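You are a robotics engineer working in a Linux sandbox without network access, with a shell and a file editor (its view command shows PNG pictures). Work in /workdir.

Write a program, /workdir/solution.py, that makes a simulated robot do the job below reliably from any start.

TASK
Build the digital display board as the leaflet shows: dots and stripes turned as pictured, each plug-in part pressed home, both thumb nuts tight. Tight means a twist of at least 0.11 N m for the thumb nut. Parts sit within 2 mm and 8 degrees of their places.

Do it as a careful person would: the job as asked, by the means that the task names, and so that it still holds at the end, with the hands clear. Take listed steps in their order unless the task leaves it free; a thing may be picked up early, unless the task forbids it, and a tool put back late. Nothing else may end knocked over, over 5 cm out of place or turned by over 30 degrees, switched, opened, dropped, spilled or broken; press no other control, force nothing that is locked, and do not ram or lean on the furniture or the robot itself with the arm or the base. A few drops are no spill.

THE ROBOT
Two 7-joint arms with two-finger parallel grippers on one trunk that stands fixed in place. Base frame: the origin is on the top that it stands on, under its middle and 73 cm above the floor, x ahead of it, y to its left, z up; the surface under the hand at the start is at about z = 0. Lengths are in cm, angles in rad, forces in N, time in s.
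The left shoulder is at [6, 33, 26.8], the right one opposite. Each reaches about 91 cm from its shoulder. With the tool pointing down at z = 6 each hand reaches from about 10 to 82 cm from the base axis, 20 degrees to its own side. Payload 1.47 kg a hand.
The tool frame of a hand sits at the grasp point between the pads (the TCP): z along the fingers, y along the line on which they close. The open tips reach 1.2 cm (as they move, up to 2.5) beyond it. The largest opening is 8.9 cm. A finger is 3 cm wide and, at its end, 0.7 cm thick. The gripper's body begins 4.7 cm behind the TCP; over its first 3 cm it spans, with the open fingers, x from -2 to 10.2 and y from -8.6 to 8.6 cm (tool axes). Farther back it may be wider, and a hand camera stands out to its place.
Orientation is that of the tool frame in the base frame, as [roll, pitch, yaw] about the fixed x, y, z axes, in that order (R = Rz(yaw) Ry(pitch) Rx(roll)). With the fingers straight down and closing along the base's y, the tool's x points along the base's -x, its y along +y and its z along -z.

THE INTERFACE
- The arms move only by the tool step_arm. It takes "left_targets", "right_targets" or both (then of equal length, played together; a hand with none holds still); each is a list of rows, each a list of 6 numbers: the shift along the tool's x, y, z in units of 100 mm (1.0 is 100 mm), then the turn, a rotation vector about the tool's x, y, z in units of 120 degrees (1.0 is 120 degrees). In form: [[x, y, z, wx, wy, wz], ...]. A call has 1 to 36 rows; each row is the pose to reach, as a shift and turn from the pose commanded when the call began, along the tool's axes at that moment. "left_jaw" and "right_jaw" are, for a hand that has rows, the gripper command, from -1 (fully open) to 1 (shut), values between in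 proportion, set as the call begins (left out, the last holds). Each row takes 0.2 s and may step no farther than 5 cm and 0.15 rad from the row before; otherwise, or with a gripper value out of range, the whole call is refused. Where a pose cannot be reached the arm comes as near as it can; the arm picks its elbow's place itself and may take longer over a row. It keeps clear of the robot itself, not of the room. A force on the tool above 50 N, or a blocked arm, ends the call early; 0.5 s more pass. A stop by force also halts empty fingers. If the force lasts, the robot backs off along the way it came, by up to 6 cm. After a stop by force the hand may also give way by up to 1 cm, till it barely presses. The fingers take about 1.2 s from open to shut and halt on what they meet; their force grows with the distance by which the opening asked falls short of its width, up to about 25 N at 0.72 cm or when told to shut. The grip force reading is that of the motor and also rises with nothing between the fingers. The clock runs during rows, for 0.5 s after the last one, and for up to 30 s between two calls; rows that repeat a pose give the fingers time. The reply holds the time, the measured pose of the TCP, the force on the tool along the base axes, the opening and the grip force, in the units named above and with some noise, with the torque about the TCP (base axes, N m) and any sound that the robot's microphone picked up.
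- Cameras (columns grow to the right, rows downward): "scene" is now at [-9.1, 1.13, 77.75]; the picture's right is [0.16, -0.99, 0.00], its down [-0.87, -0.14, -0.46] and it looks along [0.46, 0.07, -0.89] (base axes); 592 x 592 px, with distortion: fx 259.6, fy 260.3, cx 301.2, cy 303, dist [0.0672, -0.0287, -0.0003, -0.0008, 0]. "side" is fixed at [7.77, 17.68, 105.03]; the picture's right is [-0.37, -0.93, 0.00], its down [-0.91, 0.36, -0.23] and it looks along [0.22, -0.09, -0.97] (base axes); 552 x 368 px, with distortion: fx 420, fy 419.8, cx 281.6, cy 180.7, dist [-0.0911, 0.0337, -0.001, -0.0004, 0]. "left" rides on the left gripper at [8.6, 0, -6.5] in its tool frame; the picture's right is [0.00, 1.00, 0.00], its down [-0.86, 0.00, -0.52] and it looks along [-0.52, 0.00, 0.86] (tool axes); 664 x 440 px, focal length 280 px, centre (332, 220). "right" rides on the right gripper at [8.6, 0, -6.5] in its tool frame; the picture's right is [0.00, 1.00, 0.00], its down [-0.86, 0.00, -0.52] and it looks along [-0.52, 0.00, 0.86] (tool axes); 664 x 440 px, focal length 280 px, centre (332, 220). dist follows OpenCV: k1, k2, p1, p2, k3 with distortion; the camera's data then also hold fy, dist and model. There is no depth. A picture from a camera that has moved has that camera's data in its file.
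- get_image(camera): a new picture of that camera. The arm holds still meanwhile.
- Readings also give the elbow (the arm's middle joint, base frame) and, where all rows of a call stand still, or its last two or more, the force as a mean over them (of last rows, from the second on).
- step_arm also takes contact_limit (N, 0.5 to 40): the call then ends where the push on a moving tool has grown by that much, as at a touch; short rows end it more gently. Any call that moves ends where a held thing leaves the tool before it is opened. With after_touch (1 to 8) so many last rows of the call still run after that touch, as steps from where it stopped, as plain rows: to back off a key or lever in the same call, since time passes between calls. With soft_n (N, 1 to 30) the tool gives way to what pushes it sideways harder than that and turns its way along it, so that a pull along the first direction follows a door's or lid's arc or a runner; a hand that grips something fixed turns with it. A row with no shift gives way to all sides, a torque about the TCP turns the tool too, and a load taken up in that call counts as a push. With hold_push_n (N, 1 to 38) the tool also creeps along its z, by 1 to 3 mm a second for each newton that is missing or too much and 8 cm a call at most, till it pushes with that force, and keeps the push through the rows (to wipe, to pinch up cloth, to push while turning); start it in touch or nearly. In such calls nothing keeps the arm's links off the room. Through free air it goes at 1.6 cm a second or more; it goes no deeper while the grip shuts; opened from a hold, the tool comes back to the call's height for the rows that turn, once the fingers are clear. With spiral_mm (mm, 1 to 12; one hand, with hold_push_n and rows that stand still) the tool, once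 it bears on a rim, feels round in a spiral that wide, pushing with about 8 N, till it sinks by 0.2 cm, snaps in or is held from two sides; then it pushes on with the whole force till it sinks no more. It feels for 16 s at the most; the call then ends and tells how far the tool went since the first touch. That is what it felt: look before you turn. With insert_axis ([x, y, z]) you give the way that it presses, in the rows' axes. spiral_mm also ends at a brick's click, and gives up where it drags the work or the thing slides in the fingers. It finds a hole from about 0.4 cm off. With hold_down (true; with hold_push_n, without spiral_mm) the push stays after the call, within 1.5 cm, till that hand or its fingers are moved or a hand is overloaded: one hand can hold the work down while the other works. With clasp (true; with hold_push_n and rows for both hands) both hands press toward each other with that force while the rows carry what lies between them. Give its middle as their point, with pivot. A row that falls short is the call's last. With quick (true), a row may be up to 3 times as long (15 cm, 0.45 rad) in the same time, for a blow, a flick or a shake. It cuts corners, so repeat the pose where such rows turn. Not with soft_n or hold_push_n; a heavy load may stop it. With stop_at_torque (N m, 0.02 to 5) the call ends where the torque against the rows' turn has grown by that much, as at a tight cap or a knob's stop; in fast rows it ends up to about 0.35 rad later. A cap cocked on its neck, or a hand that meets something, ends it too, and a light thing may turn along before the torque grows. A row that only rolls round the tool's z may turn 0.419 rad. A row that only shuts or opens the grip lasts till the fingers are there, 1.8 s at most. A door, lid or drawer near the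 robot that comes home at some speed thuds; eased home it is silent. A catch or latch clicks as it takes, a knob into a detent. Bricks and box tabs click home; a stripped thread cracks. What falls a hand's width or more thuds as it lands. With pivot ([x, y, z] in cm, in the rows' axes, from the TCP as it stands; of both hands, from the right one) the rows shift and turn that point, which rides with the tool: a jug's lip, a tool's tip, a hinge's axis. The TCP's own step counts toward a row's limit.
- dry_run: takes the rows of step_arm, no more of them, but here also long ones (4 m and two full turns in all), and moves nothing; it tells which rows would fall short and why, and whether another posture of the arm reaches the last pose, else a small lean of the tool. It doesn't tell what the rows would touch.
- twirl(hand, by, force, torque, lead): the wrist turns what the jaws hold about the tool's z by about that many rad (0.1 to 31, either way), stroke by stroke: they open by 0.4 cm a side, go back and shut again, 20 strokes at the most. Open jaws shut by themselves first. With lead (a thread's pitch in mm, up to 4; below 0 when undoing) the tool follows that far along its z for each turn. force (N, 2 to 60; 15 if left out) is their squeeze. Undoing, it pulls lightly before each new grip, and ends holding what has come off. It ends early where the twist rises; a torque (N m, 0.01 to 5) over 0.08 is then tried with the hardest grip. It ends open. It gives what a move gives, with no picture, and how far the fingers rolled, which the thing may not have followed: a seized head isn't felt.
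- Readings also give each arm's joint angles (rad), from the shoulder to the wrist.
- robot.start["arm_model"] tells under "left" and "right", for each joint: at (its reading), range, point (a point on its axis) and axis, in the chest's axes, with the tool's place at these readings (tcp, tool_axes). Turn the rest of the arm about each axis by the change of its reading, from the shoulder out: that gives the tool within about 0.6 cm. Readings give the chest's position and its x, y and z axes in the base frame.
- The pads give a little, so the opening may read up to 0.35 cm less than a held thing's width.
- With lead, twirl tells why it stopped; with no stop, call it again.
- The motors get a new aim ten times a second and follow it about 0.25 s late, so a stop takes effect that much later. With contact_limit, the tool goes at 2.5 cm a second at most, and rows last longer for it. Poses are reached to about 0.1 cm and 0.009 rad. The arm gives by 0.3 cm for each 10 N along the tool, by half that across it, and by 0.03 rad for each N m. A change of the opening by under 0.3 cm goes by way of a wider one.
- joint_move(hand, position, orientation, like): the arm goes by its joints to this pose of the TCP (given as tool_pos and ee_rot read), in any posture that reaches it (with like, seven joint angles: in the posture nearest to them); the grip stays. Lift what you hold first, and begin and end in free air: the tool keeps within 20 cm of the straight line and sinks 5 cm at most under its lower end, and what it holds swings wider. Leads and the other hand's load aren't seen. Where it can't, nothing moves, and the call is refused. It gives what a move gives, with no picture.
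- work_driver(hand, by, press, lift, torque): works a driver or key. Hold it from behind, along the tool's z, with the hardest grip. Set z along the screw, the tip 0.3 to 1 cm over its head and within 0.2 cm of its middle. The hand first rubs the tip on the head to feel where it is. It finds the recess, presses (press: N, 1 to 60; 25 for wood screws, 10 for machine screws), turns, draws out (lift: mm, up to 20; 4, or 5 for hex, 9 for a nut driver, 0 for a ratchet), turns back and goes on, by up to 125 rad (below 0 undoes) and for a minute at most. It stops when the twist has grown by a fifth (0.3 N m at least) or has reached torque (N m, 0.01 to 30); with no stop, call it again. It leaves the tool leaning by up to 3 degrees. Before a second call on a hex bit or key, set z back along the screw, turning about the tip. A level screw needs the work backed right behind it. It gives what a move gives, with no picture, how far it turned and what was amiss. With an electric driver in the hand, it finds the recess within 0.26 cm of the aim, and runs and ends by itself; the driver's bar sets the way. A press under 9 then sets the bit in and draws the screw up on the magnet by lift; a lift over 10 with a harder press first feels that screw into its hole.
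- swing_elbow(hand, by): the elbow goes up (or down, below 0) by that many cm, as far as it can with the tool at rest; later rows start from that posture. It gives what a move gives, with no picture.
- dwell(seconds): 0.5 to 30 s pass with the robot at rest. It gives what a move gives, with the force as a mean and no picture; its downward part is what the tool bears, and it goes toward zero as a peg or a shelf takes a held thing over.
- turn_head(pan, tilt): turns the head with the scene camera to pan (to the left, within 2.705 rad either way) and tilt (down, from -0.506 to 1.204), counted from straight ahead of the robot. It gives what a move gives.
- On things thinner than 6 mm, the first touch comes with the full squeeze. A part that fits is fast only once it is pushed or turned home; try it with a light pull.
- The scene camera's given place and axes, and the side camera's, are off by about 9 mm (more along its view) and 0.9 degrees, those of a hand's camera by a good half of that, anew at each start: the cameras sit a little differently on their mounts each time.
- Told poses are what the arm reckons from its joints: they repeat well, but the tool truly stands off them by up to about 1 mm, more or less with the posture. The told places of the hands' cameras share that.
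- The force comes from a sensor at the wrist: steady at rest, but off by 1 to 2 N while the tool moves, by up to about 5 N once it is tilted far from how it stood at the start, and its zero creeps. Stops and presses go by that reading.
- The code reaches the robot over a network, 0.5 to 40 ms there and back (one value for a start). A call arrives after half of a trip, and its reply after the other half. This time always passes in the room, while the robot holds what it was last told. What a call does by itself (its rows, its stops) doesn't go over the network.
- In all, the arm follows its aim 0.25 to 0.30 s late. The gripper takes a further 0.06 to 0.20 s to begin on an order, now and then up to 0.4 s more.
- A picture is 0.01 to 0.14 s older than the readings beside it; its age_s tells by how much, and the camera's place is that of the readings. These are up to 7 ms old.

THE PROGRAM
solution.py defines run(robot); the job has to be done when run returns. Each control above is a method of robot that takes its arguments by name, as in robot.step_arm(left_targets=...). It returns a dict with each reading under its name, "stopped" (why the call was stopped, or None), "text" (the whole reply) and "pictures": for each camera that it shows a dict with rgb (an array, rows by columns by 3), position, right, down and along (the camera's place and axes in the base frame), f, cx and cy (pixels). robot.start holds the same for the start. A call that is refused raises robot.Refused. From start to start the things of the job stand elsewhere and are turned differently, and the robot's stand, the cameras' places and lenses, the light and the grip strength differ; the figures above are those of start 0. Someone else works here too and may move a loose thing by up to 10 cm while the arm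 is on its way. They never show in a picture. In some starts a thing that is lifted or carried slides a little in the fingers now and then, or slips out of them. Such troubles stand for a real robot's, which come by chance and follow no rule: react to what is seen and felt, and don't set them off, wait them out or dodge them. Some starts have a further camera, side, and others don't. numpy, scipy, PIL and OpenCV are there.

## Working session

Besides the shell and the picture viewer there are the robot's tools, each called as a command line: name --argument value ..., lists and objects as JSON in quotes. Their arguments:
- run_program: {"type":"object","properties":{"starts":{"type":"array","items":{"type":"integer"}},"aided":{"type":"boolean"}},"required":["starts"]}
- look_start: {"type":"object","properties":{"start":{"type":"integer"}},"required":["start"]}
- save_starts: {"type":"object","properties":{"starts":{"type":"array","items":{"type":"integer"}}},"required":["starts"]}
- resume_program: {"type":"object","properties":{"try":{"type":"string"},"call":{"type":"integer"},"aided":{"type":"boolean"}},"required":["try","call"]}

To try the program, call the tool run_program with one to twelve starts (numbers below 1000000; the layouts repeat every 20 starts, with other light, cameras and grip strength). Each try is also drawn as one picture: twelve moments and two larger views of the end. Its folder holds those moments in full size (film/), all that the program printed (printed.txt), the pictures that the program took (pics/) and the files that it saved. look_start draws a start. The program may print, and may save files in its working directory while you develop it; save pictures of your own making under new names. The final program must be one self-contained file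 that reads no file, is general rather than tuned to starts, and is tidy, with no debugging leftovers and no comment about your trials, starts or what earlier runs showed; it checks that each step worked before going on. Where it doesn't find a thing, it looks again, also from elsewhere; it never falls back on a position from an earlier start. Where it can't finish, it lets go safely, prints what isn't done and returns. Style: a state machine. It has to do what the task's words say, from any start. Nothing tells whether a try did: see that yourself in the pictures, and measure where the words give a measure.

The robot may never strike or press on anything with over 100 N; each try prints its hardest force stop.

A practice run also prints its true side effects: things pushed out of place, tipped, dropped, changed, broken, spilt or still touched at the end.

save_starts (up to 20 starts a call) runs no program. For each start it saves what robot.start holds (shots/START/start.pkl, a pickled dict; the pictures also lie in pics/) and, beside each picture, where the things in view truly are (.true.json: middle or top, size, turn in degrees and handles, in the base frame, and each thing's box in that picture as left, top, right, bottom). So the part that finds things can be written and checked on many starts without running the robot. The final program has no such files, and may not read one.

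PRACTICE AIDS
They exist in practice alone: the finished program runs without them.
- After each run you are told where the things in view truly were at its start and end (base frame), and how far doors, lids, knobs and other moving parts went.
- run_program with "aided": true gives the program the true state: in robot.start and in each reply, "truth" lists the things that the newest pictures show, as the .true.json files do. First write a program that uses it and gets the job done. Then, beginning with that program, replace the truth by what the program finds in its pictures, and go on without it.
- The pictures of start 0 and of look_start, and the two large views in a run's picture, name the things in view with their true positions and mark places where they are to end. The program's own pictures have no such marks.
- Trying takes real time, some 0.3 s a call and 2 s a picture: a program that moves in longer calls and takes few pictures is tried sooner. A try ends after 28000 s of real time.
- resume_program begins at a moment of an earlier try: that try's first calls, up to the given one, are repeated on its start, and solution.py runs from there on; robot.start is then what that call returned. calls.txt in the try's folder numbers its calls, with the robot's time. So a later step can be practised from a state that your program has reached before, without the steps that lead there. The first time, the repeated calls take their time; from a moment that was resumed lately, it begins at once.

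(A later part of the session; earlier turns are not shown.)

```bash
cd /workdir && cat src/i_parts.py
```

```text
# ----------------------------------------------------------------------------
# Finding the parts
# ----------------------------------------------------------------------------

SMALL_KINDS = [kind for kind in KINDS.values() if kind.name != "pane"]
PART_PAINTS = {PAINTS.index(paint) for kind in SMALL_KINDS for solid in kind.body.solids for paint in solid.paints}
PART_COSTS = COSTS[[look_of(paint, upward) for paint in PART_PAINTS for upward in (0, 1)]].min(0)
BELIEVABLE, SURE = 0.7, 1.2


@dataclass(eq=False)
class Part:
    """A part as the pictures show it: `score` tells of its colours, `match` of those per pixel, `share` of its edges."""

    kind: Kind
    pose: np.ndarray
    leaning: bool = False
    score: float = 0.0
    match: float = 0.0
    share: float = 0.0
    inspected: bool = False

    middle = property(lambda self: apply(self.pose, self.kind.middle))
    thing = property(lambda self: (self.kind.shape, self.pose))
    belief = property(lambda self: self.match * self.share * (2 if self.kind.name == "cell" and self.share > 0.4 else 1))
    merit = property(lambda self: self.score * (0.5 + self.share) * (0.9 if self.leaning else 1.05 if self.pose[2, 2] > 0.99 else 1))

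    def overlaps(self, other):
        points = apply(inv(other.pose) @ self.pose, self.kind.body.skin(0.3)[0])
        return np.mean(other.kind.body.distance(points) < -0.05) > 0.1 or np.linalg.norm(self.middle - other.middle) < 0.4


def misfit(part, place):
    """How far a part's middle is from where it would be at a place, and by how many degrees it is turned from it."""
    kind = part.kind
    turn = min(np.linalg.norm(rotvec((inv(place @ T) @ part.pose)[:3, :3])) for T in kind.same)
    if kind.name == "buzzer" or kind.spins > 2:
        turn = min(turn, np.radians(min(angle_between((place @ T)[:3, 2], part.pose[:3, 2]) for T in kind.same)))
    return part.middle - apply(place, kind.middle), np.degrees(turn)


class Relief:
    """The height of the things on the table, on a fine grid."""

    STEP, UNIT, CORNER, SIZE = 0.1, 0.025, np.array([-8.0, -68.0]), np.array([800, 1300])

    def __init__(self, things, under=None):
        self.heights = np.zeros(self.SIZE, np.uint8) if under is None else under.heights.copy()
        self.widened = {0: self.heights}
        for shape, T in things:
            for solid in shape.solids:
                if not solid.flat:
                    self._add(apply(T, solid.corners), solid.normals @ T[:3, :3].T, solid.offsets, T[:3, 3])

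    def _add(self, corners, normals, offsets, origin):
        cells = (corners[:, :2] - self.CORNER) / self.STEP
        low, high = np.maximum(np.floor(cells.min(0)), 0).astype(int), np.minimum(np.ceil(cells.max(0)) + 1, self.SIZE).astype(int)
        if (high <= low).any():
            return
        mask = np.zeros(high - low, np.uint8)
        cv2.fillConvexPoly(mask, cv2.convexHull(np.round((cells - low)[:, ::-1] * 8).astype(np.int32)), 1, shift=3)
        places = (np.argwhere(mask) + low) * self.STEP + self.CORNER
        up = normals[:, 2] > 0.2
        tops = (((offsets + normals @ origin)[up] - places @ normals[up, :2].T) / normals[up, 2]).min(1)
        window = self.heights[low[0]:high[0], low[1]:high[1]]
        window[mask > 0] = np.maximum(window[mask > 0], np.round(np.minimum(tops, corners[:, 2].max()) / self.UNIT).clip(0, 255))

    def cells(self, points):
        i, j = (np.clip((points[..., k] - self.CORNER[k]) / self.STEP + 0.5, 0, self.SIZE[k] - 1).astype(np.int32) for k in (0, 1))
        return i * np.int32(self.SIZE[1]) + j

    def over(self, cells, margin):
        """The greatest height within the margin round each cell; the least for a margin below 0."""
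        n = round(margin / self.STEP)
        if n not in self.widened:
            brush = cv2.getStructuringElement(cv2.MORPH_ELLIPSE if abs(n) < 7 else cv2.MORPH_RECT, (2 * abs(n) + 1,) * 2)
            self.widened[n] = (cv2.dilate if n > 0 else cv2.erode)(self.heights, brush)
        return self.widened[n].ravel()[cells] * np.float32(self.UNIT)

    def at(self, points, margin=0.0):
        return self.over(self.cells(points), margin)

    def under_balls(self, centres, radii):
        """How far each of the spheres (... x k x 3) is above the things."""
        cells = self.cells(centres)
        return np.stack([centres[..., k, 2] - np.maximum(self.over(cells[..., k], np.ceil(1.2 * r) / 2) + r, self.over(cells[..., k], np.ceil(r)) + 0.7 * r)
                         for k, r in enumerate(radii)], -1)


def best_views(views, point, radius, count):
    """The views that show the most of what lies round the point."""
    ring = point + np.c_[circle(0, 0, radius, 8), np.zeros(8)]
    worth = np.array([view.sees(ring).mean() ** 2 / np.sum((view.eye[:3, 3] - point) ** 2) for view in views])
    return [views[i] for i in np.argsort(-worth)[:count] if worth[i] >= 0.15 * worth.max()]


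def around(things, point, radius):
    return [(shape, T) for shape, T in things if shape.distance(apply(inv(T), point)) < radius]


def lying_poses(kind, rest, point):
    """Poses of a part in one of its rests, round about a point of the surface that bears it."""
    upright = abs(rest[2, 2]) > 0.99
    turns = [0] if kind.round and upright else np.arange(0, 360 if not upright or kind.spins == 1 else 180, 20 if kind.body.radius < 1.6 else 15)
    steps = np.linspace(-0.5, 0.5, 3 if kind.body.radius < 1.3 else 5) * kind.body.radius
    poses = np.repeat([pose(point, rot(Z, turn)) @ rest for turn in turns], len(steps) ** 2, 0)
    poses[:, :2, 3] += np.tile([(x, y) for x in steps for y in steps], (len(turns), 1))
    return poses


def lookalikes(kind, T, leaning):
    """The poses in which the part's body fills the same room as at T; unless it leans, only those that rest as T does."""
    turns = range(0, 360 // kind.spins, 15 if kind.round else 180)
    spins = pose(), pose(R=rot(Z, 180))
    flips = [np.eye(3), rot(np.cross(T[2, :3], Z) + 1e-6 * X, 180) @ rot(Z, 180) if kind.round else rot(X, 180)][:2 - kind.flips]
    poses = np.array([T @ kind.turned(flip @ rot(Z, turn)) for turn in turns for flip in flips])
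    if leaning:
        return poses
    rolls = kind.round and abs(T[2, 2]) < 0.1
    return poses[[rolls or any(other[2, :3] @ (T @ spin)[2, :3] > 0.98 for spin in spins) for other in poses]]


def play_of(kind, T, leaning, shift, turn):
    """How a part may move from T: a round one that lies on its side may also roll."""
    if leaning:
        return free(shift, turn)
    rolls = kind.round and kind.pins and abs(T[2, 2]) < 0.1
    return np.vstack([level(shift, turn), np.r_[0, 0, 0, turn * T[:3, 2]]])[:3 + bool(rolls)]


def weighed(views, kind, T, leaning, share):
    (score,), (area,) = likeness(views, kind.shape, T, min(0.07 * max(1, kind.body.radius / 3), 0.2), shaded=True)
    return Part(kind, T, leaning, score, score / (area + 1), share)


def fitted(views, kind, T, leaning, others):
    """The part that fits the pictures best near the pose T, either resting as in T or leaning on something."""
    play = play_of(kind, T, leaning, 0.2, 0.25 / max(kind.body.radius, 2))
    step = 0.2 * max(1, kind.body.radius / 4)
    T = climb(lambda poses: likeness(views, kind.body, poses, step)[0], T, apply(T, kind.middle), play, 7 if leaning else 4, 64 if leaning else 40)
    T = snug(views, kind.body, T, play / 2, (3, 2.5), others)[0]
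    poses = lookalikes(kind, T, leaning)
    parts = []
    for T in poses[np.argsort(-likeness(views, kind.shape, poses, step / 2.5, shaded=True)[0])[:1 if kind.round else 2]]:
        T, share = snug(views, kind.body, T, play_of(kind, T, leaning, 0.1, 0.1), (2, 1.5), others)
        parts.append(weighed(views, kind, T, leaning, share))
    return max(parts, key=lambda part: part.merit)


def recognise(views, kinds, point, relief, others):
    """The parts that may explain the pictures round a point, the best first."""
    floors = {round(float(relief.at(point, margin)), 1) for margin in (-0.8, 0, 0.8)}
    starts = []
    for kind in kinds:
        for rest in kind.rests:
            for floor in floors:
                poses = lying_poses(kind, rest, np.r_[point[:2], floor])
                scores = likeness(views[:3], kind.body, poses, 0.3 if kind.body.radius < 1.5 else 0.42)[0]
                starts.append((scores.max(), kind, poses[scores.argmax()]))
    starts = sorted(starts, key=lambda start: -start[0])[:5]
    starts = [(kind, T) for score, kind, T in starts if score > 0.6 * starts[0][0]]
    parts = [fitted(views, kind, T, False, others) for kind, T in starts]
    if any(shape.distance(apply(inv(T), point)) < 2 for shape, T in others):
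        parts += [fitted(views, kind, T, True, others) for kind, T in starts[:2]]
    return sorted(parts, key=lambda part: -part.merit)


def plan_round(centre, length, width):
    return centre * [1, 1, 0] + np.stack(np.meshgrid(np.arange(-length, length, 0.25), np.arange(-width, width, 0.25), [0.0], indexing="ij"), -1)[:, :, 0]


class Table:
    """What is known of the things on the table."""

    def __init__(self, board):
        self.fixtures = {BOARD: board}
        self.loose, self.seated = [], {}

    board = property(lambda self: self.fixtures[BOARD])
    parts = property(lambda self: self.loose + [Part(seat.kind, self.board @ place) for seat, place in self.seated.items()])

    def things(self, without=()):
        parts = sorted((part for part in self.parts if part not in without), key=lambda part: part.middle[2])
        return list(self.fixtures.items()) + [part.thing for part in parts]

    def relief(self, without=()):
        return Relief([thing for thing in self.things(without) if thing[0] is not LEAFLET])

    def find_fixtures(self, views):
        for shape, model, headings in ((LEAFLET, LEAFLET, range(-40, 41, 4)), (FOAM, FOAM, range(0, 360, 5)), (RACK, FULL_RACK, range(0, 360, 5))):
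            self.fixtures.pop(shape, None)
            for view in views:
                view.expect(self.things())
            T, share = seek(views, model, headings)
            if share > 0.25:
                self.fixtures[shape] = T
        self.fixtures = dict(sorted(self.fixtures.items(), key=lambda item: item[0] is not LEAFLET))

    def adjust_fixture(self, shape, views):
        """Fit a fixture to new pictures, since each arm and posture has its own small error."""
        T = self.fixtures[shape]
        others = [part.thing for part in self.parts if shape.distance(apply(inv(T), part.middle)) < 2]
        T, share = snug(views, shape, lined_up(views, shape, T, 0.45, others), level(0.08, 0.005), (2, 1.5), others)
        if share > 0.3:
            self.fixtures[shape] = T
        return share

    def follow_fixture(self, shape, views):
        """Find a fixture that has been moved."""
        T = self.fixtures.pop(shape)
        for view in views:
            view.expect(list(self.fixtures.items()))
        found, share = seek(views, shape)
        self.fixtures[shape] = found if share > 0.4 else T
        note("follow", share)
        return share > 0.4

    def map(self, views):
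        """Find all the things anew."""
        self.loose = []
        if self.adjust_fixture(BOARD, best_views(views, self.board[:3, 3], 6, 4)) < 0.3:
            self.follow_fixture(BOARD, views)
        self.find_fixtures(views)
        self.find_at_home(views)
        for least in (1.2, 0.5):
            if self.missing():
                self.find_parts(views, plan_round(self.board[:3, 3], 30, 48), least)

    def remap(self, views, point, radius):
        """Find anew the parts round a point."""
        for least in (1.2, 0.5):
            if self.missing():
                self.find_parts(views, plan_round(point, radius, radius), least)

    def doubtful(self):
        """The parts not yet seen from close by that may be taken for what they are not."""
        def spare(kind):
            return self.count(kind) > sum(seat.kind is kind for seat in SEATS)

        return sorted((part for part in self.loose if not part.inspected and (part.belief < SURE or spare(part.kind))), key=lambda part: part.belief)

    def unseated(self):
        """The small kinds of which parts may still lie about."""
        return [kind for kind in SMALL_KINDS if any(seat.kind is kind and seat not in self.seated for seat in SEATS)]

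    def count(self, kind):
        return sum(part.kind is kind and part.belief > SURE for part in self.loose) + sum(seat.kind is kind for seat in self.seated)

    def missing(self):
        return [kind for kind in SMALL_KINDS if self.count(kind) < sum(seat.kind is kind for seat in SEATS)]

    def _admit(self, part):
        if part.belief < BELIEVABLE or any(part.overlaps(other) for other in self.parts):
            return False
        self.loose.append(part)
        return True

    def _expect(self, views):
        for view in views:
            view.expect(list(self.fixtures.items()))
            for part in self.parts:
                view.overlook(part.kind.shape.solids, part.pose)

    def find_at_home(self, views):
        """Look for parts where the rack keeps them."""
        for name, home in HOMES.items():
            kind = KINDS[name]
            if RACK in self.fixtures and not any(part.kind is kind for part in self.parts):
                T = self.fixtures[RACK] @ home
                near = best_views(views, T[:3, 3], kind.body.radius / 2, 4)
                self._expect(near)
                self._admit(fitted(near, kind, T, name != "pane", [(RACK, self.fixtures[RACK])]))

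    def find_parts(self, views, places, least=1.2):
        """Add the parts that the views show at the places (n x m x 3), wherever the known things leave pixels unexplained."""
        self._expect(views)
        ground = Relief([thing for thing in self.fixtures.items() if thing[0] is not LEAFLET])
        points = places + (ground.at(places)[..., None] + 0.65) * Z
        lookups = []
        for view in views:
            at = view.offsets(view.project(points))
            weight = ~view.blocked.ravel()[at] * (20 / np.linalg.norm(points - view.eye[:3, 3], axis=2)) ** 4
            lookups.append((view, at, weight.astype(np.float32)))
        untried = (STAND.distance(points) > 0.6) & (points[..., 0] > 1)
        seen = sum(weight for *_, weight in lookups) + 0.1
        for _ in range(4 + places.size // 4000):
            odd = sum(weight * np.clip(view.ground.ravel()[at] - PART_COSTS[view.bins.ravel()[at]], -2, 4) for view, at, weight in lookups)
            odd = cv2.GaussianBlur(odd / seen, (0, 0), 1.3) * untried
            if odd.max() < least:
                break
            point = points.reshape(-1, 3)[odd.argmax()]
            untried &= np.linalg.norm(points - point, axis=2) > 0.8
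            kinds = [kind for kind in self.unseated() if kind.name != "cell" or kind in self.missing()]
            found = recognise(best_views(views, point, 1.0, 4), kinds, point, ground, around(self.things(), point, 4))
            if found and self._admit(found[0]):
                for view in views:
                    view.overlook(found[0].kind.shape.solids, found[0].pose)

    def review(self, views, part, afresh=False):
        """Fit a known part to new pictures; `afresh` also weighs its other rests. Gives None and forgets it if it's gone."""
        self.loose.remove(part)
        self._expect(views)
        others = around(self.things(), part.middle, 2 + part.kind.body.radius)
        found = [fitted(views, part.kind, part.pose, part.leaning, others)]
        if part.kind in SMALL_KINDS and (afresh or found[0].belief < SURE):
            ground = Relief([thing for thing in self.fixtures.items() if thing[0] is not LEAFLET])
            found += recognise(views, [part.kind] if found[0].belief > 1.5 else self.unseated(), part.middle, ground, others)
        best = max(found, key=lambda part: part.merit)
        best.inspected = afresh
        if best.kind.name == "buzzer" and min(best.pose[2, 2], part.pose[2, 2]) > 0.97:  # its pins are hidden
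            best.pose = best.pose @ pose(R=rot(Z, heading(part.pose[:3, 0]) - heading(best.pose[:3, 0])))
        note("review", part.kind.name, "->", best.kind.name, best.middle.round(2), f"up {best.pose[2, 2]:.2f} yaw {heading(best.pose[:3, 0]):.0f} m {best.match:.1f} s {best.share:.2f} l {best.leaning:d}",
             "moved", (best.middle - part.middle).round(2))
        return best if self._admit(best) else None

    def _sighting(self, views, kind, T, play, others):
        T, share = snug(views, kind.body, T, play, (4, 3, 2, 1.5), others)
        return weighed(views, kind, T, False, share)

    def track(self, part, T, view, earlier):
        """Where a part is that was last seen at T, from a new view and earlier ones; None if it has moved."""
        self.loose.remove(part)
        self._expect([view])
        others = around(self.things(), part.middle, 2 + part.kind.body.radius)
        self.loose.append(part)
        seen = self._sighting([view], part.kind, T, level(0.12, 0.02), others)
        note("track", (seen.pose - T)[:3, 3].round(2), f"m {seen.match:.1f} s {seen.share:.2f}")
        if seen.match < 0.3 or seen.share < 0.3:
            return None
        if earlier:
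            return snug([view, *earlier], part.kind.body, seen.pose, np.vstack([level(0.05, 0.02), 0.03 * np.eye(6)[2]]), (2, 1.5), others)[0]
        return seen.pose

    def shows(self, views, kind, T):
        """Whether the views show a part of that kind at the pose T."""
        self._expect(views)
        seen = self._sighting(views, kind, T, level(0.06, 0.02), around(self.things(), T[:3, 3], 2 + kind.body.radius))
        note("shows", (seen.pose - T)[:3, 3].round(2), f"m {seen.match:.1f} s {seen.share:.2f}")
        return seen.match > 0.3 and seen.share > 0.45 and np.linalg.norm((seen.pose - T)[:3, 3]) < 0.15
```

```bash
cd /workdir && cat src/j_grasp.py src/k_hand.py exp/log.py
```

```text
# ----------------------------------------------------------------------------
# Choosing how to hold a part
# ----------------------------------------------------------------------------

WIDE_GAP, TIGHT_GAP = 0.45, 0.22
REGRASP, FAIR_COST, MOST_COST = 3.0, 7.5, 12.0
BARE = Relief([])


def finger_points(width, gap):
    """Points over the room that the fingers take up while they shut on a width from a gap on each side."""
    back = np.array([0.2, 0.55, 0.9, 1.3, 1.8, 2.4, 3.0])
    plate = [(x, 0) for x in np.linspace(-1.4, 1.4, 11)] + [(x, z) for x in (-1.58, 1.58) for z in back]
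    rib = [(x, z) for x in (-0.8, 0, 0.8) for z in (1.1, 1.9, 2.8)]
    link = [(x, z) for x in (-2, 0, 2) for z in (4.0, 5.2)]
    layers = [(plate, y) for y in np.linspace(0.04, gap + 0.62, 4)] + [(rib, gap + 1), (rib, gap + 1.32), (link, 0.3), (link, gap + 1.6)]
    return np.float32([(x, side * (width / 2 + y), fingertip(width) - z) for outline, y in layers for x, z in outline for side in (-1, 1)])


def way_out(T):
    """The direction nearest to straight up in which open fingers at T slide off what is between them."""
    return unit(Z - T[2, 1] * T[:3, 1])


def awkwardness(R):
    """What it costs to work with the tool's axes so (... x 3 x 3); infinite if the hand would lie on the table."""
    lean, tilt = np.degrees(np.arctan2(R[..., 2, 0], -R[..., 2, 2])), np.degrees(np.arcsin(np.abs(R[..., 2, 1]).clip(0, 1)))
    cost = np.where(lean > 0, lean / 62, lean / 36) ** 2 + (tilt / 22) ** 2
    return np.where((lean > -39) & (lean < 72) & (tilt < 46), cost, np.inf)


def crowding(R, places, width, gap, relief, room=None):
    """What it costs that the hand comes near things, with the tool's axes R and the TCP at each of the places."""
    places = np.float32(places)
    cost = np.full(len(places), np.inf)
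    balls = HAND_BALLS[:-HAND_TIPS]
    if room and hand_gap(room, pose(places.mean(0), R)) < 0:
        return cost
    fingers = finger_points(width, gap) @ np.float32(R.T)
    lowest = fingers[np.argsort(fingers[:, 2])[:100:6]]
    if abs(R[2, 1]) > 0.1:
        fingers = np.vstack([fingers] + [fingers[::3] + np.float32(lift * way_out(R)) for lift in (0.6, 1.5)])
    left = np.flatnonzero(places[:, 2] + lowest[0, 2] > 0)
    for points in (lowest, fingers):
        points = places[left, None] + points
        cells = relief.cells(points)
        tops = relief.over(cells, 0.1)
        clear = (points[..., 2] - tops).min(1)
        free_of = (points[..., 2] - tops - 0.07 * (tops > 0)).min(1) > 0
        left, points, cells, clear = (values[free_of] for values in (left, points, cells, clear))
    near = sum(weight * ((points[..., 2] - relief.over(cells, margin)).min(1) < 0) for margin, weight in ((0.2, 1.0), (0.3, 0.6), (0.5, 0.3)))
    body = relief.under_balls(places[left, None] + balls[:, :3] @ R.T, balls[:, 3]).min(1)
    cost[left] = np.where(body > 0.25, near + 8 * np.maximum(0, 0.2 - clear) + 0.8 * np.maximum(0, 1.3 - body), np.inf)
    return cost


class Grip:
    """One way of turning the hand to a part, with all the places for the pads on it that hold it."""

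    def __init__(self, kind, closing, approach, width, face, area):
        self.width = width
        self.axes = np.array([np.cross(closing, approach), closing, approach]).T
        aside, deep = np.stack(np.meshgrid(np.arange(-2.2, 2.21, 0.2), np.arange(-1.5, 2.3, 0.1))).reshape(2, -1, 1)
        inside, behind = 1.48 - np.abs(face @ self.axes[:, 0] - aside), deep - 0.07 - face @ approach
        covered = (inside > 0) & (behind > 0) & (inside + behind > 0.15)
        held = area * covered.mean(1)
        keep = (held > min(0.1, 0.4 * area)) & (behind.min(1) < 0.7)
        covered, aside, deep, held = covered[keep] / covered[keep].sum(1, keepdims=True), aside[keep], deep[keep], held[keep]
        self.places = kind.middle + aside * self.axes[:, 0] + (deep - fingertip(width)) * approach
        self.patches = covered @ face
        self.spans = np.sqrt(np.maximum(covered @ np.sum(face ** 2, 1) - np.sum(self.patches ** 2, 1), 0)) + 0.12
        self.costs = 4 * np.exp(-held / min(0.45, 0.6 * area)) + 0.5 * np.exp(-held / 1.5) + 0.25 * np.abs(aside[:, 0])

    def tool(self, i):
        return pose(self.places[i], self.axes)

    def leverage(self, T):
        """What it costs that a push from above, with the part at T, turns it in the fingers."""
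        return (np.linalg.norm(self.patches @ T[:2, :3].T, axis=1) / self.spans) ** 2


def grips_for(kind, roll):
    """All the ways to turn the hand to a part; those across a round one start from `roll` degrees."""
    def spots(half):
        n = max(3, min(round(half / 0.04), 24))
        return (np.arange(n) + 0.5) * 2 * half / n - half

    grips = []
    for turn in range(0, 360 // kind.spins, 15 if kind.round else 90):
        R = rot(Z, turn + roll)
        width, breadth = np.abs(R[:2, :2].T) @ kind.size[:2] if not kind.round else (kind.size[0], 0.35)
        face = np.array([a * R[:, 1] + z * Z for a in ([0] if kind.round else spots(breadth / 2)) for z in spots(kind.half[2])])
        if width < FULL_OPENING - 2:
            grips += [(R[:, 0], rot(R[:, 0], lean) @ -Z, width, face, breadth * kind.size[2]) for lean in np.arange(0, 360, 7.5)]
    if kind.name == "cell":
        face = np.array([(x, y, 0) for x in spots(1) for y in spots(1) if x * x + y * y < 1])
        grips.append((Z, -Y, kind.size[2], face, np.pi))
    grips += [(-closing, *rest) for closing, *rest in grips if kind.spins == 2]
    if kind.name == "pane":
        return [grip for grip in grips if grip[1][2] < -0.999]
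    if kind.name == "buzzer":  # only a camera that sits low sees its pins
        return [grip for grip in grips if np.cross(grip[0], grip[1])[2] < -0.35]
    return grips


def released(poses, cost=0.0):
    """Where a part may be let go so as to end at the poses, and what each of these costs."""
    drops = (0.03, 0.3, 0.6)
    return np.array([shifted(T, drop * Z) for drop in drops for T in poses]), cost + np.repeat([0, 0.9, 1.45], len(poses))


@dataclass
class Move:
    """An arm takes a part from one pose to another with the tool at `hold` in the part's frame."""

    cost: float
    arm: Arm
    hold: np.ndarray
    width: float
    gap: float
    start: np.ndarray
    goal: np.ndarray
    seats: bool = False


class Planner:
    """Finds the next move for a loose part."""

    def __init__(self, rig, table, part, relief=None):
        self.rig, self.table, self.kind = rig, table, part.kind
        self.relief = relief or table.relief(without=[part])
        self.pose, self.roll = part.pose, 0.0
        if self.kind.round and abs(part.pose[2, 2]) < 0.97:
            self.roll = wrap(heading(part.pose[2, :2]) - 90, 15)
            if not self.kind.pins:
                self.pose, self.roll = part.pose @ self.kind.turned(rot(Z, self.roll)), 0.0
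        self.starts = np.array([self.pose @ T for T in self.kind.same])
        self.ways = grips_for(self.kind, self.roll)
        self.axes = np.array([[np.cross(closing, approach), closing, approach] for closing, approach, *_ in self.ways]).transpose(0, 2, 1)
        self._grips = {}

    def grip(self, i):
        if i not in self._grips:
            self._grips[i] = Grip(self.kind, *self.ways[i])
        return self._grips[i]

    def _end(self, grip, poses, costs, relief, gaps, among):
        """For one end of a move: (pose, gap) of each way to stand there, and the costs of these for each place of the pads."""
        ends = [(k, gap) for k in np.flatnonzero(costs < costs.min() + 1.5) for gap in gaps]
        rows = np.full((len(ends), len(among)), np.inf)
        for row, (k, gap) in zip(rows, ends):
            row[among] = costs[k] + (gap < gaps[0]) + crowding(poses[k][:3, :3] @ grip.axes, apply(poses[k], grip.places[among]), grip.width,
                                                               gap, relief, None if relief is BARE else self.rig.room)
        return [(poses[k], gap) for k, gap in ends], rows

    def best_move(self, starts, goals, extras=0.0, arms=(None,), limit=MOST_COST, reliefs=(None, None), pushed=False):
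        """The cheapest move from one of the starts to one of the goals, or None. Without arms, reach is left out."""
        picks, puts = (awkwardness(np.array(poses)[None, :, :3, :3] @ self.axes[:, None]) for poses in (starts, goals))
        puts = puts + extras
        bounds = picks.min(1) + puts.min(1)
        best = None
        for i in np.argsort(bounds):
            if bounds[i] + 0.8 > limit:
                break
            grip = self.grip(i)
            among = grip.costs + bounds[i] < limit
            if not among.any():
                continue
            first, first_costs = self._end(grip, starts, picks[i], reliefs[0] or self.relief, (WIDE_GAP, TIGHT_GAP), among)
            first_costs += grip.costs
            among = first_costs.min(0) + puts[i].min() < limit
            if not among.any():
                continue
            last, last_costs = self._end(grip, goals, puts[i], reliefs[1] or self.relief, (TIGHT_GAP,), among)
            last_costs += [grip.leverage(T) * (1 if pushed else 0.1) for T, _ in last]
            for arm in arms:
                move = self._reached(arm, grip, (first, last), (first_costs.copy(), last_costs.copy()), reliefs, limit)
                if move:
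                    best, limit = move, move.cost - (0.5 if arm else 0.2)
        return best

    def _reached(self, arm, grip, ends, costs, reliefs, limit):
        """The cheapest move with this grip that the arm can make. Reach is worked out only where it may matter."""
        checked = set(), set()
        while True:
            total = costs[0].min(0) + costs[1].min(0) + (0.4 if arm and arm is not self.rig.busy else 0)
            j = total.argmin()
            if total[j] >= limit:
                return None
            rows = [cost[:, j].argmin() for cost in costs]
            pending = [side for side in (0, 1) if arm and reliefs[side] is not BARE and rows[side] not in checked[side]]
            if not pending:
                (start, gap), (goal, _) = ends[0][rows[0]], ends[1][rows[1]]
                return Move(total[j], arm, grip.tool(j), grip.width, gap, start, goal)
            side = pending[0]
            T = ends[side][rows[side]][0]
            alike = [k for k, (other, _) in enumerate(ends[side]) if np.array_equal(other, T)]
            checked[side].update(alike)
            costs[side][alike] += 0.35 * max(0, arm.reach_cost(T @ grip.tool(j)) - 0.8)

    def seat_goals(self, seat):
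        """The poses at which the part may be let go at its seat, and what each costs."""
        T = self.table.board @ seat.place
        lifts = [0] + [seat.drop] * bool(seat.drop)
        return [shifted(T, lift * Z) @ same for lift in lifts for same in self.kind.same], np.repeat(2.0 * (np.array(lifts) > 0), len(self.kind.same))

    def to_seat(self, seat, arms, limit=MOST_COST):
        move = self.best_move(self.starts, *self.seat_goals(seat), arms, limit, pushed=True)
        return move and replace(move, seats=True)

    def rests(self):
        """The firm ways to lie at the origin of a table: for each the poses that are alike, and what its wobble costs."""
        rolls = self.kind.round and self.kind.pins
        for rest, firmness in zip(self.kind.rests, self.kind.firmness):
            if firmness > 0.2:
                turns = range(0, 360 // self.kind.spins, 15) if rolls and abs(rest[2, 2]) < 0.1 else [0]
                for turn in turns:
                    yield [rest @ self.kind.turned(rot(Z, turn - self.roll)) @ T for T in self.kind.same], 0.3 / firmness

    def prospects(self, seat):
        """For each firm rest on a bare table: the cost of all the moves from there to the seat, and the first of them."""
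        rests = list(self.rests())
        moves = [self.best_move(poses, *self.seat_goals(seat), reliefs=(BARE, None), pushed=True) for poses, _ in rests]
        costs = [move.cost + wobble if move else np.inf for move, (_, wobble) in zip(moves, rests)]
        for _ in range(2 * (len(rests) < 20 and any(moves))):
            goals, extras = (np.concatenate(values) for values in zip(*[released(poses, cost) for (poses, _), cost in zip(rests, costs)]))
            for i, (poses, wobble) in enumerate(rests):
                move = self.best_move(poses, goals, extras, limit=min(costs[i] - REGRASP - wobble - 0.1, 3 * MOST_COST), reliefs=(BARE, BARE))
                if move:
                    moves[i], costs[i] = move, move.cost + REGRASP + wobble
        return [(poses, cost, move) for (poses, _), cost, move in zip(rests, costs, moves) if move]

    def free_spots(self, count=4):
        """Bare places on the table with room for a hand, the roomiest and nearest first."""
        board = self.table.board[:3, 3]
        spots = PLAN[::3, ::3].reshape(-1, 3)
        spots = spots[(spots[:, 0] > 13) & (spots[:, 0] < board[0] + 12) & (np.abs(spots[:, 1] - board[1]) < 42)]
        room = sum(self.relief.at(spots, margin) == 0 for margin in (3, 4, 5, 7)) * (self.relief.at(spots, 3) == 0)
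        worth = room + np.minimum(self.rig.room.distance(spots + 2 * Z), 16) / 3 - np.linalg.norm(spots - self.pose[:3, 3], axis=1) / 15
        worth[room == 0] = -np.inf
        chosen = []
        while len(chosen) < count and np.isfinite(worth.max()):
            chosen.append(spots[worth.argmax()])
            worth[np.linalg.norm(spots - chosen[-1], axis=1) < 9] = -np.inf
        return chosen

    def strain(self, T, width, arms, gap=WIDE_GAP):
        """What it costs the best of the arms to have its tool at T."""
        cost = awkwardness(T[:3, :3])
        cost += crowding(T[:3, :3], [T[:3, 3]], width, gap, self.relief, self.rig.room)[0] if np.isfinite(cost) else 0
        return cost + 0.35 * min(arm.reach_cost(T) for arm in arms) if np.isfinite(cost) else np.inf

    def to_table(self, prospects, arms, limit=np.inf):
        """The best move to a bare spot, with the cost of the moves that follow it."""
        best = None
        for poses, later, following in sorted(prospects, key=lambda prospect: prospect[1]):
            first = self.best_move(self.starts, *released(poses), arms, min(MOST_COST, limit - REGRASP - later), (None, BARE))
            for spot in self.free_spots() if first else ():
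                places = [pose(spot, rot(Z, turn)) for turn in range(0, 360, 30)]
                strains = [self.strain(T @ first.goal @ first.hold, first.width, [first.arm], TIGHT_GAP)
                           + (self.strain(T @ following.start @ following.hold, following.width, self.rig.arms.values()) if following else 0)
                           for T in places]
                if np.isfinite(min(strains)):
                    best = replace(first, cost=first.cost + REGRASP + later, goal=places[np.argmin(strains)] @ first.goal)
                    limit = best.cost - 0.5
                    break
        return best

    def next_move(self, seat, arms, fair=FAIR_COST):
        """The move to the seat, or else one that turns or shifts the part first; None if there is neither."""
        direct = self.to_seat(seat, arms)
        if direct and direct.cost < fair:
            return direct
        return self.to_table(self.prospects(seat), arms, direct.cost + 2 if direct else np.inf) or direct

    def aside(self, arms):
        """A move that takes the part out of the way."""
        return self.to_table([(poses, wobble, None) for poses, wobble in self.rests()], arms)

    def carry_on(self, move, seat):
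        """The move with a new goal that suits the way the part now sits in the hand: the seat, or with None a bare spot."""
        if seat:
            goals, extras = self.seat_goals(seat)
        else:
            rests = [(T, wobble) for poses, wobble in self.rests() for T in poses] + [(T @ self.kind.rests[0], 9) for T in [np.eye(4)]]
            rest = min(rests, key=lambda rest: rest[1] + awkwardness((rest[0] @ move.hold)[:3, :3]))[0]
            goals = [pose(spot, rot(Z, turn)) @ rest for spot in self.free_spots(2) for turn in range(0, 360, 45)]
            extras = np.zeros(len(goals))
        costs = [extra + self.strain(T @ move.hold, move.width, [move.arm], TIGHT_GAP) for T, extra in zip(goals, extras)]
        return replace(move, goal=goals[np.argmin(costs)], seats=bool(seat)) if np.isfinite(min(costs, default=np.inf)) else None

# ----------------------------------------------------------------------------
# What a hand does with a part
# ----------------------------------------------------------------------------

HOVER, GIVE = 2.2, 0.035  # how far above a part the hand checks its aim; how far the arm gives for each newton
PROBES = [(0, 0), (0.2, 0), (-0.2, 0), (0, 0.18), (0, -0.18), (0.4, 0), (-0.4, 0)]


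def viewpoints(arm, point, side, height, lean, slant, width):
    """Two tool poses whose camera sees a point from about that height, `slant` degrees off the vertical."""
    T = looking(point, (height - point[2]) / np.cos(np.radians(slant)), side, lean, CAMERA_TILT - lean - slant)
    T = shifted(T, max(0, -arm.headroom(T, width)) * Z)
    return [shifted(T, way * 4.5 * T[:3, 1]) for way in (1, -1)]


def look_at(arm, point, side=None, close=True):
    """Two views of what lies round a point, taken from the given side if that can be done."""
    styles = [(12.5, 0, 14), (14, 12, 0), (17, 25, -20)] if close else [(21, 22, 3), (21, 30, -25)]
    width = FULL_OPENING if close else 0
    trials = [(styles[0], [side])] * (side is not None) + [(style, range(0, 360, 30)) for style in styles]
    for style, sides in trials:
        pairs = [viewpoints(arm, point, side, *style, width) for side in sides]
        try:
            way = arm.travel_to_any([sorted(pair, key=lambda T: np.linalg.norm(T[:3, 3] - arm.aim[:3, 3])) for pair in pairs], width)
        except NoWay:
            continue
        first = arm.look()
        arm.travel(way[1])
        return [first, arm.look()]
    raise NoWay(f"the {arm.name} camera can't get a view of {point.round(0)}")


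def sink(arm, start, depth, force):
    """Go straight down from a pose, slowly where things may meet, till the depth or the force is reached. Tells if it snapped."""
    steps, step = [0.0], 0.08 if force > 6 else 0.06
    while steps[-1] < depth:
        steps.append(min(depth, steps[-1] + (0.25 if 0.9 < steps[-1] < depth - 1 else step)))
    snaps = arm.rig.snaps
    arm.follow([shifted(start, -down * Z) for down in steps[1:]], contact_limit=force, rest=1)
    return arm.rig.snaps > snaps


def let_go(arm, gap=TIGHT_GAP, rise=2.5):
    """Ease off, open the fingers a little and draw them back."""
    if np.linalg.norm(arm.pose[:3, 3] - arm.aim[:3, 3]) > 0.1:
        arm.follow([arm.pose])
    arm.held = None
    arm.stay(2, width=arm.opening + 2 * gap)
    arm.glide(shifted(arm.aim, 1.2 * way_out(arm.aim)), shifted(arm.aim, rise * way_out(arm.aim)), step=0.7, rest=1)


def pin_turn(view, kind, T):
    """By how many degrees a round part with two pins is turned from the pose T, and how plainly its pins show."""
    turns = np.arange(-90, 90, 4)
    grey = np.log(view.rgb.astype(np.float32).sum(2) + 24)
    eye = view.eye[:3, 3]
    scores = []
    for turn in turns:
        place = T @ pose(R=rot(Z, turn))
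        points = np.array([(*pin.corners.mean(0)[:2], z) for pin in kind.pins for z in np.linspace(0.05, PIN, 8)])
        points = points[~kind.body.hides(points, apply(inv(place), eye), 0.03)]
        pixels = view.project(apply(place, points))[:, None] + np.array([[-2.6, 0], [0, 0], [2.6, 0]])
        left, middle, right = cv2.remap(grey, pixels.astype(np.float32), None, cv2.INTER_LINEAR).T if len(points) else np.zeros((3, 1))
        scores.append(np.sum(np.abs(middle - (left + right) / 2) - np.abs(left - right) / 2))
    return turns[np.argmax(scores)], max(scores)

import pickle as _pickle, time as _time, io as _io, os as _os, traceback as _tb, builtins as _b
_LOG=[None]
def note(*a):
    with open('log.txt','a') as f: _b.print('  .',*a,file=f)
def print(*a,**k):
    _b.print(*a,**k)
    with open('log.txt','a') as f: _b.print('!!',*a,file=f)
_SHORT={'digit module':'digit','colon module':'colon','orange relay':'relay','buzzer module':'buzzer','white fuse':'fuse','coin cell':'cell','white spacer':'spacer','red window pane':'pane'}
class Logged:
    """dev only: logs every call, keeps the data of every picture"""
    def __init__(s,robot):
        s._r=robot; s.start=dict(robot.start)
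        if 'arm_model' not in s.start:
            s.start['arm_model']=_pickle.load(open('/workdir/shots/0/start.pkl','rb'))['arm_model']
        s.start['pictures']=dict(s.start.get('pictures') or {})
        for k in ('left','right'):
            if k not in s.start['pictures']: s.start['pictures'][k]=robot.get_image(camera=k)['pictures'][k]
        _pickle.dump({k:v for k,v in s.start.items()},open('start.pkl','wb'))
        s.Refused=robot.Refused; s.meta=[]; s.last=robot.start; s.tag=''; s.n=0; s.job=None; s.err=''
    def say(s,*a):
        with open('log.txt','a') as f: _b.print(*a,file=f)
    def __getattr__(s,name):
        def f(**kw):
            try: r=getattr(s._r,name)(**kw)
            except s.Refused as e:
                s.say('   REFUSED',name,e); raise
            s.n+=1
            if name=='get_image':
                c=kw['camera']; p=dict(r['pictures'][c]); p.pop('rgb'); L=s.last; a=s.job and s.job.rig.arms.get(c)
                s.meta.append(dict(p,cam=c,tag=s.tag,call=s.n,T={k:pose(L[k+'_tool_pos'],Rotation.from_euler('xyz',L[k+'_ee_rot']).as_matrix()) for k in ('left','right')},w={k:L[k+'_opening'] for k in ('left','right')},q={k:L[k+'_joint angles'] for k in ('left','right')},truth=r.get('truth'),
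                    held=a and a.held and (a.held[0].name,a.held[1]),state=s.state))
                _pickle.dump(s.meta,open('meta.pkl','wb')); s.say(f'   #{s.n} pic {len(s.meta)-1} {c}',s.err)
            elif 't' in r:
                s.last=r; h=kw.get('hand') or ('left' if 'left_targets' in kw else 'right' if 'right_targets' in kw else s.__dict__.get('h','right')); s.h=h
                extra=[l for l in r['text'].split('\n') if not l.startswith(('t:','left_','right_','chest','head','left joints','right joints','hardest'))]
                o=' '.join(f"{k.split('_')[-1][:3]}={round(v,2) if isinstance(v,float) else v}" for k,v in kw.items() if not k.endswith('targets') and k not in ('hand','position','orientation','like'))
                st=(r['stopped'] or '').replace('; the commanded pose is now the measured one','').replace(f' ({h} hand)','').replace('stopped in ','').split('; the comm')[0].replace('the force on the tool changed by as much as was asked','touch')
                s.say(f"   #{s.n} {r['t']:.0f} {name[:2]} {h[0]}{len(kw.get(h+'_targets',[]))} {o} p={r[h+'_tool_pos']} F={r[h+'_ft_force']} w={r[h+'_opening']}".replace(', ',','),st,' | '.join(x for x in extra if x!=r['stopped'] and not x.startswith('stopped')))
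            return r
        return f
def _named():
    d={'BOARD':BOARD,'FOAM':FOAM,'RACK':RACK,'LEAFLET':LEAFLET,'BARE':BARE}
    d.update({'K'+k:v for k,v in KINDS.items()}); d.update({'S'+x.label:x for x in SEATS}); return d
def _save(job,state,f):
    """the job's state as plain data"""
    t=job.table; names={id(v):k for k,v in _named().items()}
    P=lambda p:(p.kind.name,p.pose,p.leaning,p.score,p.match,p.share,p.inspected)
    m=job.move
    _pickle.dump(dict(state=state.name,fix={names[id(k)]:v for k,v in t.fixtures.items()},loose=[P(p) for p in t.loose],seated={k.label:v for k,v in t.seated.items()},
        cam={a.name:(a.camera.error,a.camera.casts,a.camera.told_mount,a.aim,a.held and (a.held[0].name,a.held[1]),a.held_width,a.parked) for a in job.arms},busy=job.rig.busy.name,seat=job.seat and job.seat.label,
        part=job.part and P(job.part),part_i=t.loose.index(job.part) if job.part in t.loose else None,move=m and dict(vars(m),arm=m.arm.name),hints=job.hints,setbacks=job.setbacks,moves=job.moves,snapped=job.snapped,
        tight=[x.label for x in job.tight],reading={k:v for k,v in job.rig.reading.items() if k not in ('pictures','truth')}),open(f,'wb'))
def _restore(job,f):
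    d=_pickle.load(open(f,'rb')); N=_named(); t=job.table=Table(d['fix']['BOARD']); t.fixtures={N[k]:v for k,v in d['fix'].items()}
    P=lambda p:Part(KINDS[p[0]],*p[1:])
    t.loose=[P(p) for p in d['loose']]; t.seated={N['S'+k]:v for k,v in d['seated'].items()}
    for a in job.arms:
        a.camera.error,a.camera.casts,a.camera.told_mount,a.aim,h,a.held_width,a.parked=(*d['cam'][a.name],None)[:7]; a.held=h and (KINDS[h[0]],h[1]); job.board_views[a]=[]
    job.rig.busy=job.rig.arms[d['busy']]; job.seat=d['seat'] and N['S'+d['seat']]
    job.part=t.loose[d['part_i']] if d['part_i'] is not None else d['part'] and P(d['part'])
    job.move=d['move'] and Move(**dict(d['move'],arm=job.rig.arms[d['move']['arm']]))
    job.hints,job.setbacks,job.moves,job.snapped=d['hints'],d['setbacks'],d['moves'],d['snapped']; job.tight={N['S'+k] for k in d['tight']}
    job.update_room(); return State[d['state']],d
def _leans(T): R=T[:3,:3]; return f'{heading(R[:,0]):.0f}/{np.degrees(np.arctan2(R[2,0],-R[2,2])):.0f}/{np.degrees(np.arcsin(R[2,1])):.0f}'
_look=Arm.look
def _noted_look(a):
    d=difference(a.pose,a.aim); a.rig.robot.err=f'e={d[:3].round(2)} {(1000*d[3:]).round().astype(int)}'; return _look(a)
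Arm.look=_noted_look
RESUME=None; STOP_AFTER=None
def run(robot):
    cv2.setNumThreads(1); _os.makedirs('st',exist_ok=True)
    rb=Logged(robot); job=rb.job=Job(rb); state=State.FIND_BOARD; k=0; cpu={}
    if RESUME: state,_=_restore(job,RESUME)
    while state is not State.DONE:
        rb.state=k; rb.tag=f"{state.name} {job.seat.label if job.seat else ''}"; m=job.move
        if job.table and len(job.board_views)==2: _save(job,state,f'st/{k}.pkl')
        rb.say(f'[{k}] call {rb.n} {rb.tag}',f'{m.arm.name} cost {m.cost:.1f} w {m.width:.1f} gap {m.gap} {_leans(m.start@m.hold)} > {_leans(m.goal@m.hold)} seats={m.seats} at {m.start[:3,3].round(1)}' if state is State.PICK else '')
        t=_time.process_time(); name=state.name
        try: state=job.step(state)
        except Exception:
            print('CRASH in',rb.tag,_tb.format_exc()[-700:]); break
        cpu[name]=cpu.get(name,0)+_time.process_time()-t; k+=1
        if STOP_AFTER and state is State.CHOOSE and any(x.label==STOP_AFTER for x in job.table.seated): break
    rb.say('cpu',{k:round(v) for k,v in cpu.items()})
    _b.print('t',rb.last['t'],'pics',len(rb.meta),'cpu',round(sum(cpu.values())),'MB',__import__('resource').getrusage(0).ru_maxrss//1024)
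```

```bash
cd /workdir && cat ed.py mk.sh lg.sh exp/o.py; grep -h "push \|shows" runs/023_start28/log.txt | head -50; grep -h -B1 "push " runs/023_start2[456]/log.txt | cut -c1-170 | grep -v "^--" | tail -24
```

```text
def edit(p,*pairs):
    p='/workdir/'+p; s=open(p).read()
    for a,b in pairs:
        assert s.count(a)>=1,(p,a)
        s=s.replace(a,b)
    open(p,'w').write(s)
def cut(p,a,b,new=''):
    """replace from a up to (not including) b"""
    p='/workdir/'+p; s=open(p).read(); i=s.index(a); j=s.index(b,i) if b else len(s)
    open(p,'w').write(s[:i]+new+s[j:])
#!/bin/bash
cat src/[a-z]_*.py exp/log.py "$@" > solution.py
#!/bin/bash
# lg.sh RUN START FROM_STATE TO_STATE : part of a log
f=$(printf 'runs/%03d_start%s/log.txt' $1 $2)
sed -n "/^\[$3\] /,/^\[$4\] /p" $f | cut -c1-${5:-190}

  . push 0 0 0.08 True
  . shows [ 0.01 -0.06  0.  ] m 0.6 s 0.83
  . push 0 0 0.04 True
  . shows [ 0.01 -0.05  0.  ] m 0.2 s 0.77
  . push 0 0 0.02 True
  . shows [ 0.02 -0.01  0.  ] m 1.2 s 0.81
  . push 0 0 0.02 True
  . shows [ 0.04 -0.03  0.  ] m 1.6 s 0.70
  . push 0 0 0.04 True
  . shows [ 0.02 -0.04  0.  ] m 0.5 s 0.85
  . push 0 0 0.01 True
  . shows [ 0.03 -0.06  0.  ] m 0.0 s 0.71
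  . push 0 0 0.01 True
  . shows [-0.01 -0.05  0.  ] m -0.2 s 0.73
  . push 0 0 -0.01 True
  . shows [ 0.01 -0.05  0.  ] m 1.7 s 0.71
  . push 0 0 -0.12 True
  . shows [0.   0.02 0.  ] m 0.9 s 0.50
  . push 0 0 0.45 False
  . push 0.2 0 0.41 False
  . push -0.2 0 0.42 False
  . push 0 0.18 0.49 False
  . push 0 -0.18 0.5 False
  . push 0.4 0 0.36 False
  . push -0.4 0 0.35 False
  . push 0 0 -0.03 True
  . shows [ 0.01 -0.03  0.  ] m 1.2 s 0.81
  . push 0 0 0.01 True
  . shows [ 0.07 -0.02  0.  ] m 1.8 s 0.94
  . push 0 0 0.04 True
  . shows [ 0.03 -0.06  0.  ] m 2.1 s 0.80
  . push 0 0 -0.11 False
  . shows [ 0.01 -0.03  0.  ] m 1.8 s 0.87
  . push 0 0 -0.0 True
  . shows [ 0.01 -0.04  0.  ] m 3.5 s 0.85
  . push 0 0 -0.01 True
  . shows [ 0.01 -0.02  0.  ] m 3.1 s 0.89
  . push 0 0 -0.02 False
  . shows [-0.   -0.05  0.  ] m 1.4 s 0.83
  . push 0 0 0.01 False
  . shows [0.01 0.01 0.  ] m 0.6 s 0.84
  . push 0 0 0.0 False
  . shows [ 0.11 -0.07  0.  ] m 0.3 s 0.86
   #70 126 st l20 lim=14.0 p=[36.33,2.32,4.85] F=[-0.6,1.2,1.6] w=3.4 row 19: touch heard: snap
  . push 0 0 -0.02 True
   #88 152 st l20 lim=14.0 p=[36.33,-1.14,4.78] F=[-0.8,0.8,0.6] w=3.4 row 20: touch heard: snap
  . push 0 0 -0.03 True
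   #106 180 st l20 lim=14.0 p=[36.51,-4.92,4.88] F=[-0.1,1.0,1.2] w=2.48 row 19: touch heard: snap
  . push 0 0 0.0 True
   #125 214 st l20 lim=14.0 p=[36.35,-8.12,4.99] F=[-0.7,0.8,0.7] w=3.4 row 20: touch heard: snap
  . push 0 0 -0.02 True
   #144 248 st l20 lim=14.0 p=[36.35,-2.64,5.47] F=[-0.3,0.8,0.9] w=3.4 row 19: touch heard: snap
  . push 0 0 -0.03 True
   #162 276 st l20 lim=14.0 p=[31.83,2.46,4.86] F=[-0.4,0.8,1.1] w=1.47 row 20: touch heard: snap
  . push 0 0 0.02 True
   #180 302 st l20 lim=14.0 p=[31.9,-2.35,4.85] F=[-0.4,0.9,1.5] w=1.99 row 20: touch heard: snap
  . push 0 0 -0.03 True
   #224 387 st l20 lim=14.0 p=[34.16,-9.33,5.25] F=[-0.6,1.4,1.1] w=0.97 row 17: touch 
  . push 0 0 0.43 False
   #226 393 st l20 lim=14.0 p=[34.0,-9.41,4.79] F=[-1.0,2.5,12.5] w=0.97  
  . push 0.2 0 -0.03 False
   #364 668 st l20 lim=14.0 p=[33.32,-11.61,5.58] F=[-0.4,0.4,1.8] w=0.97 row 20: touch 
  . push 0 0 0.49 False
   #366 674 st l20 lim=14.0 p=[33.52,-11.79,5.36] F=[-0.3,0.4,2.4] w=1.01 row 19: touch 
  . push 0.2 0 0.27 False
   #368 680 st l20 lim=14.0 p=[33.9,-12.22,4.83] F=[1.0,-0.1,7.7] w=0.97  
  . push -0.2 0 -0.26 False
```

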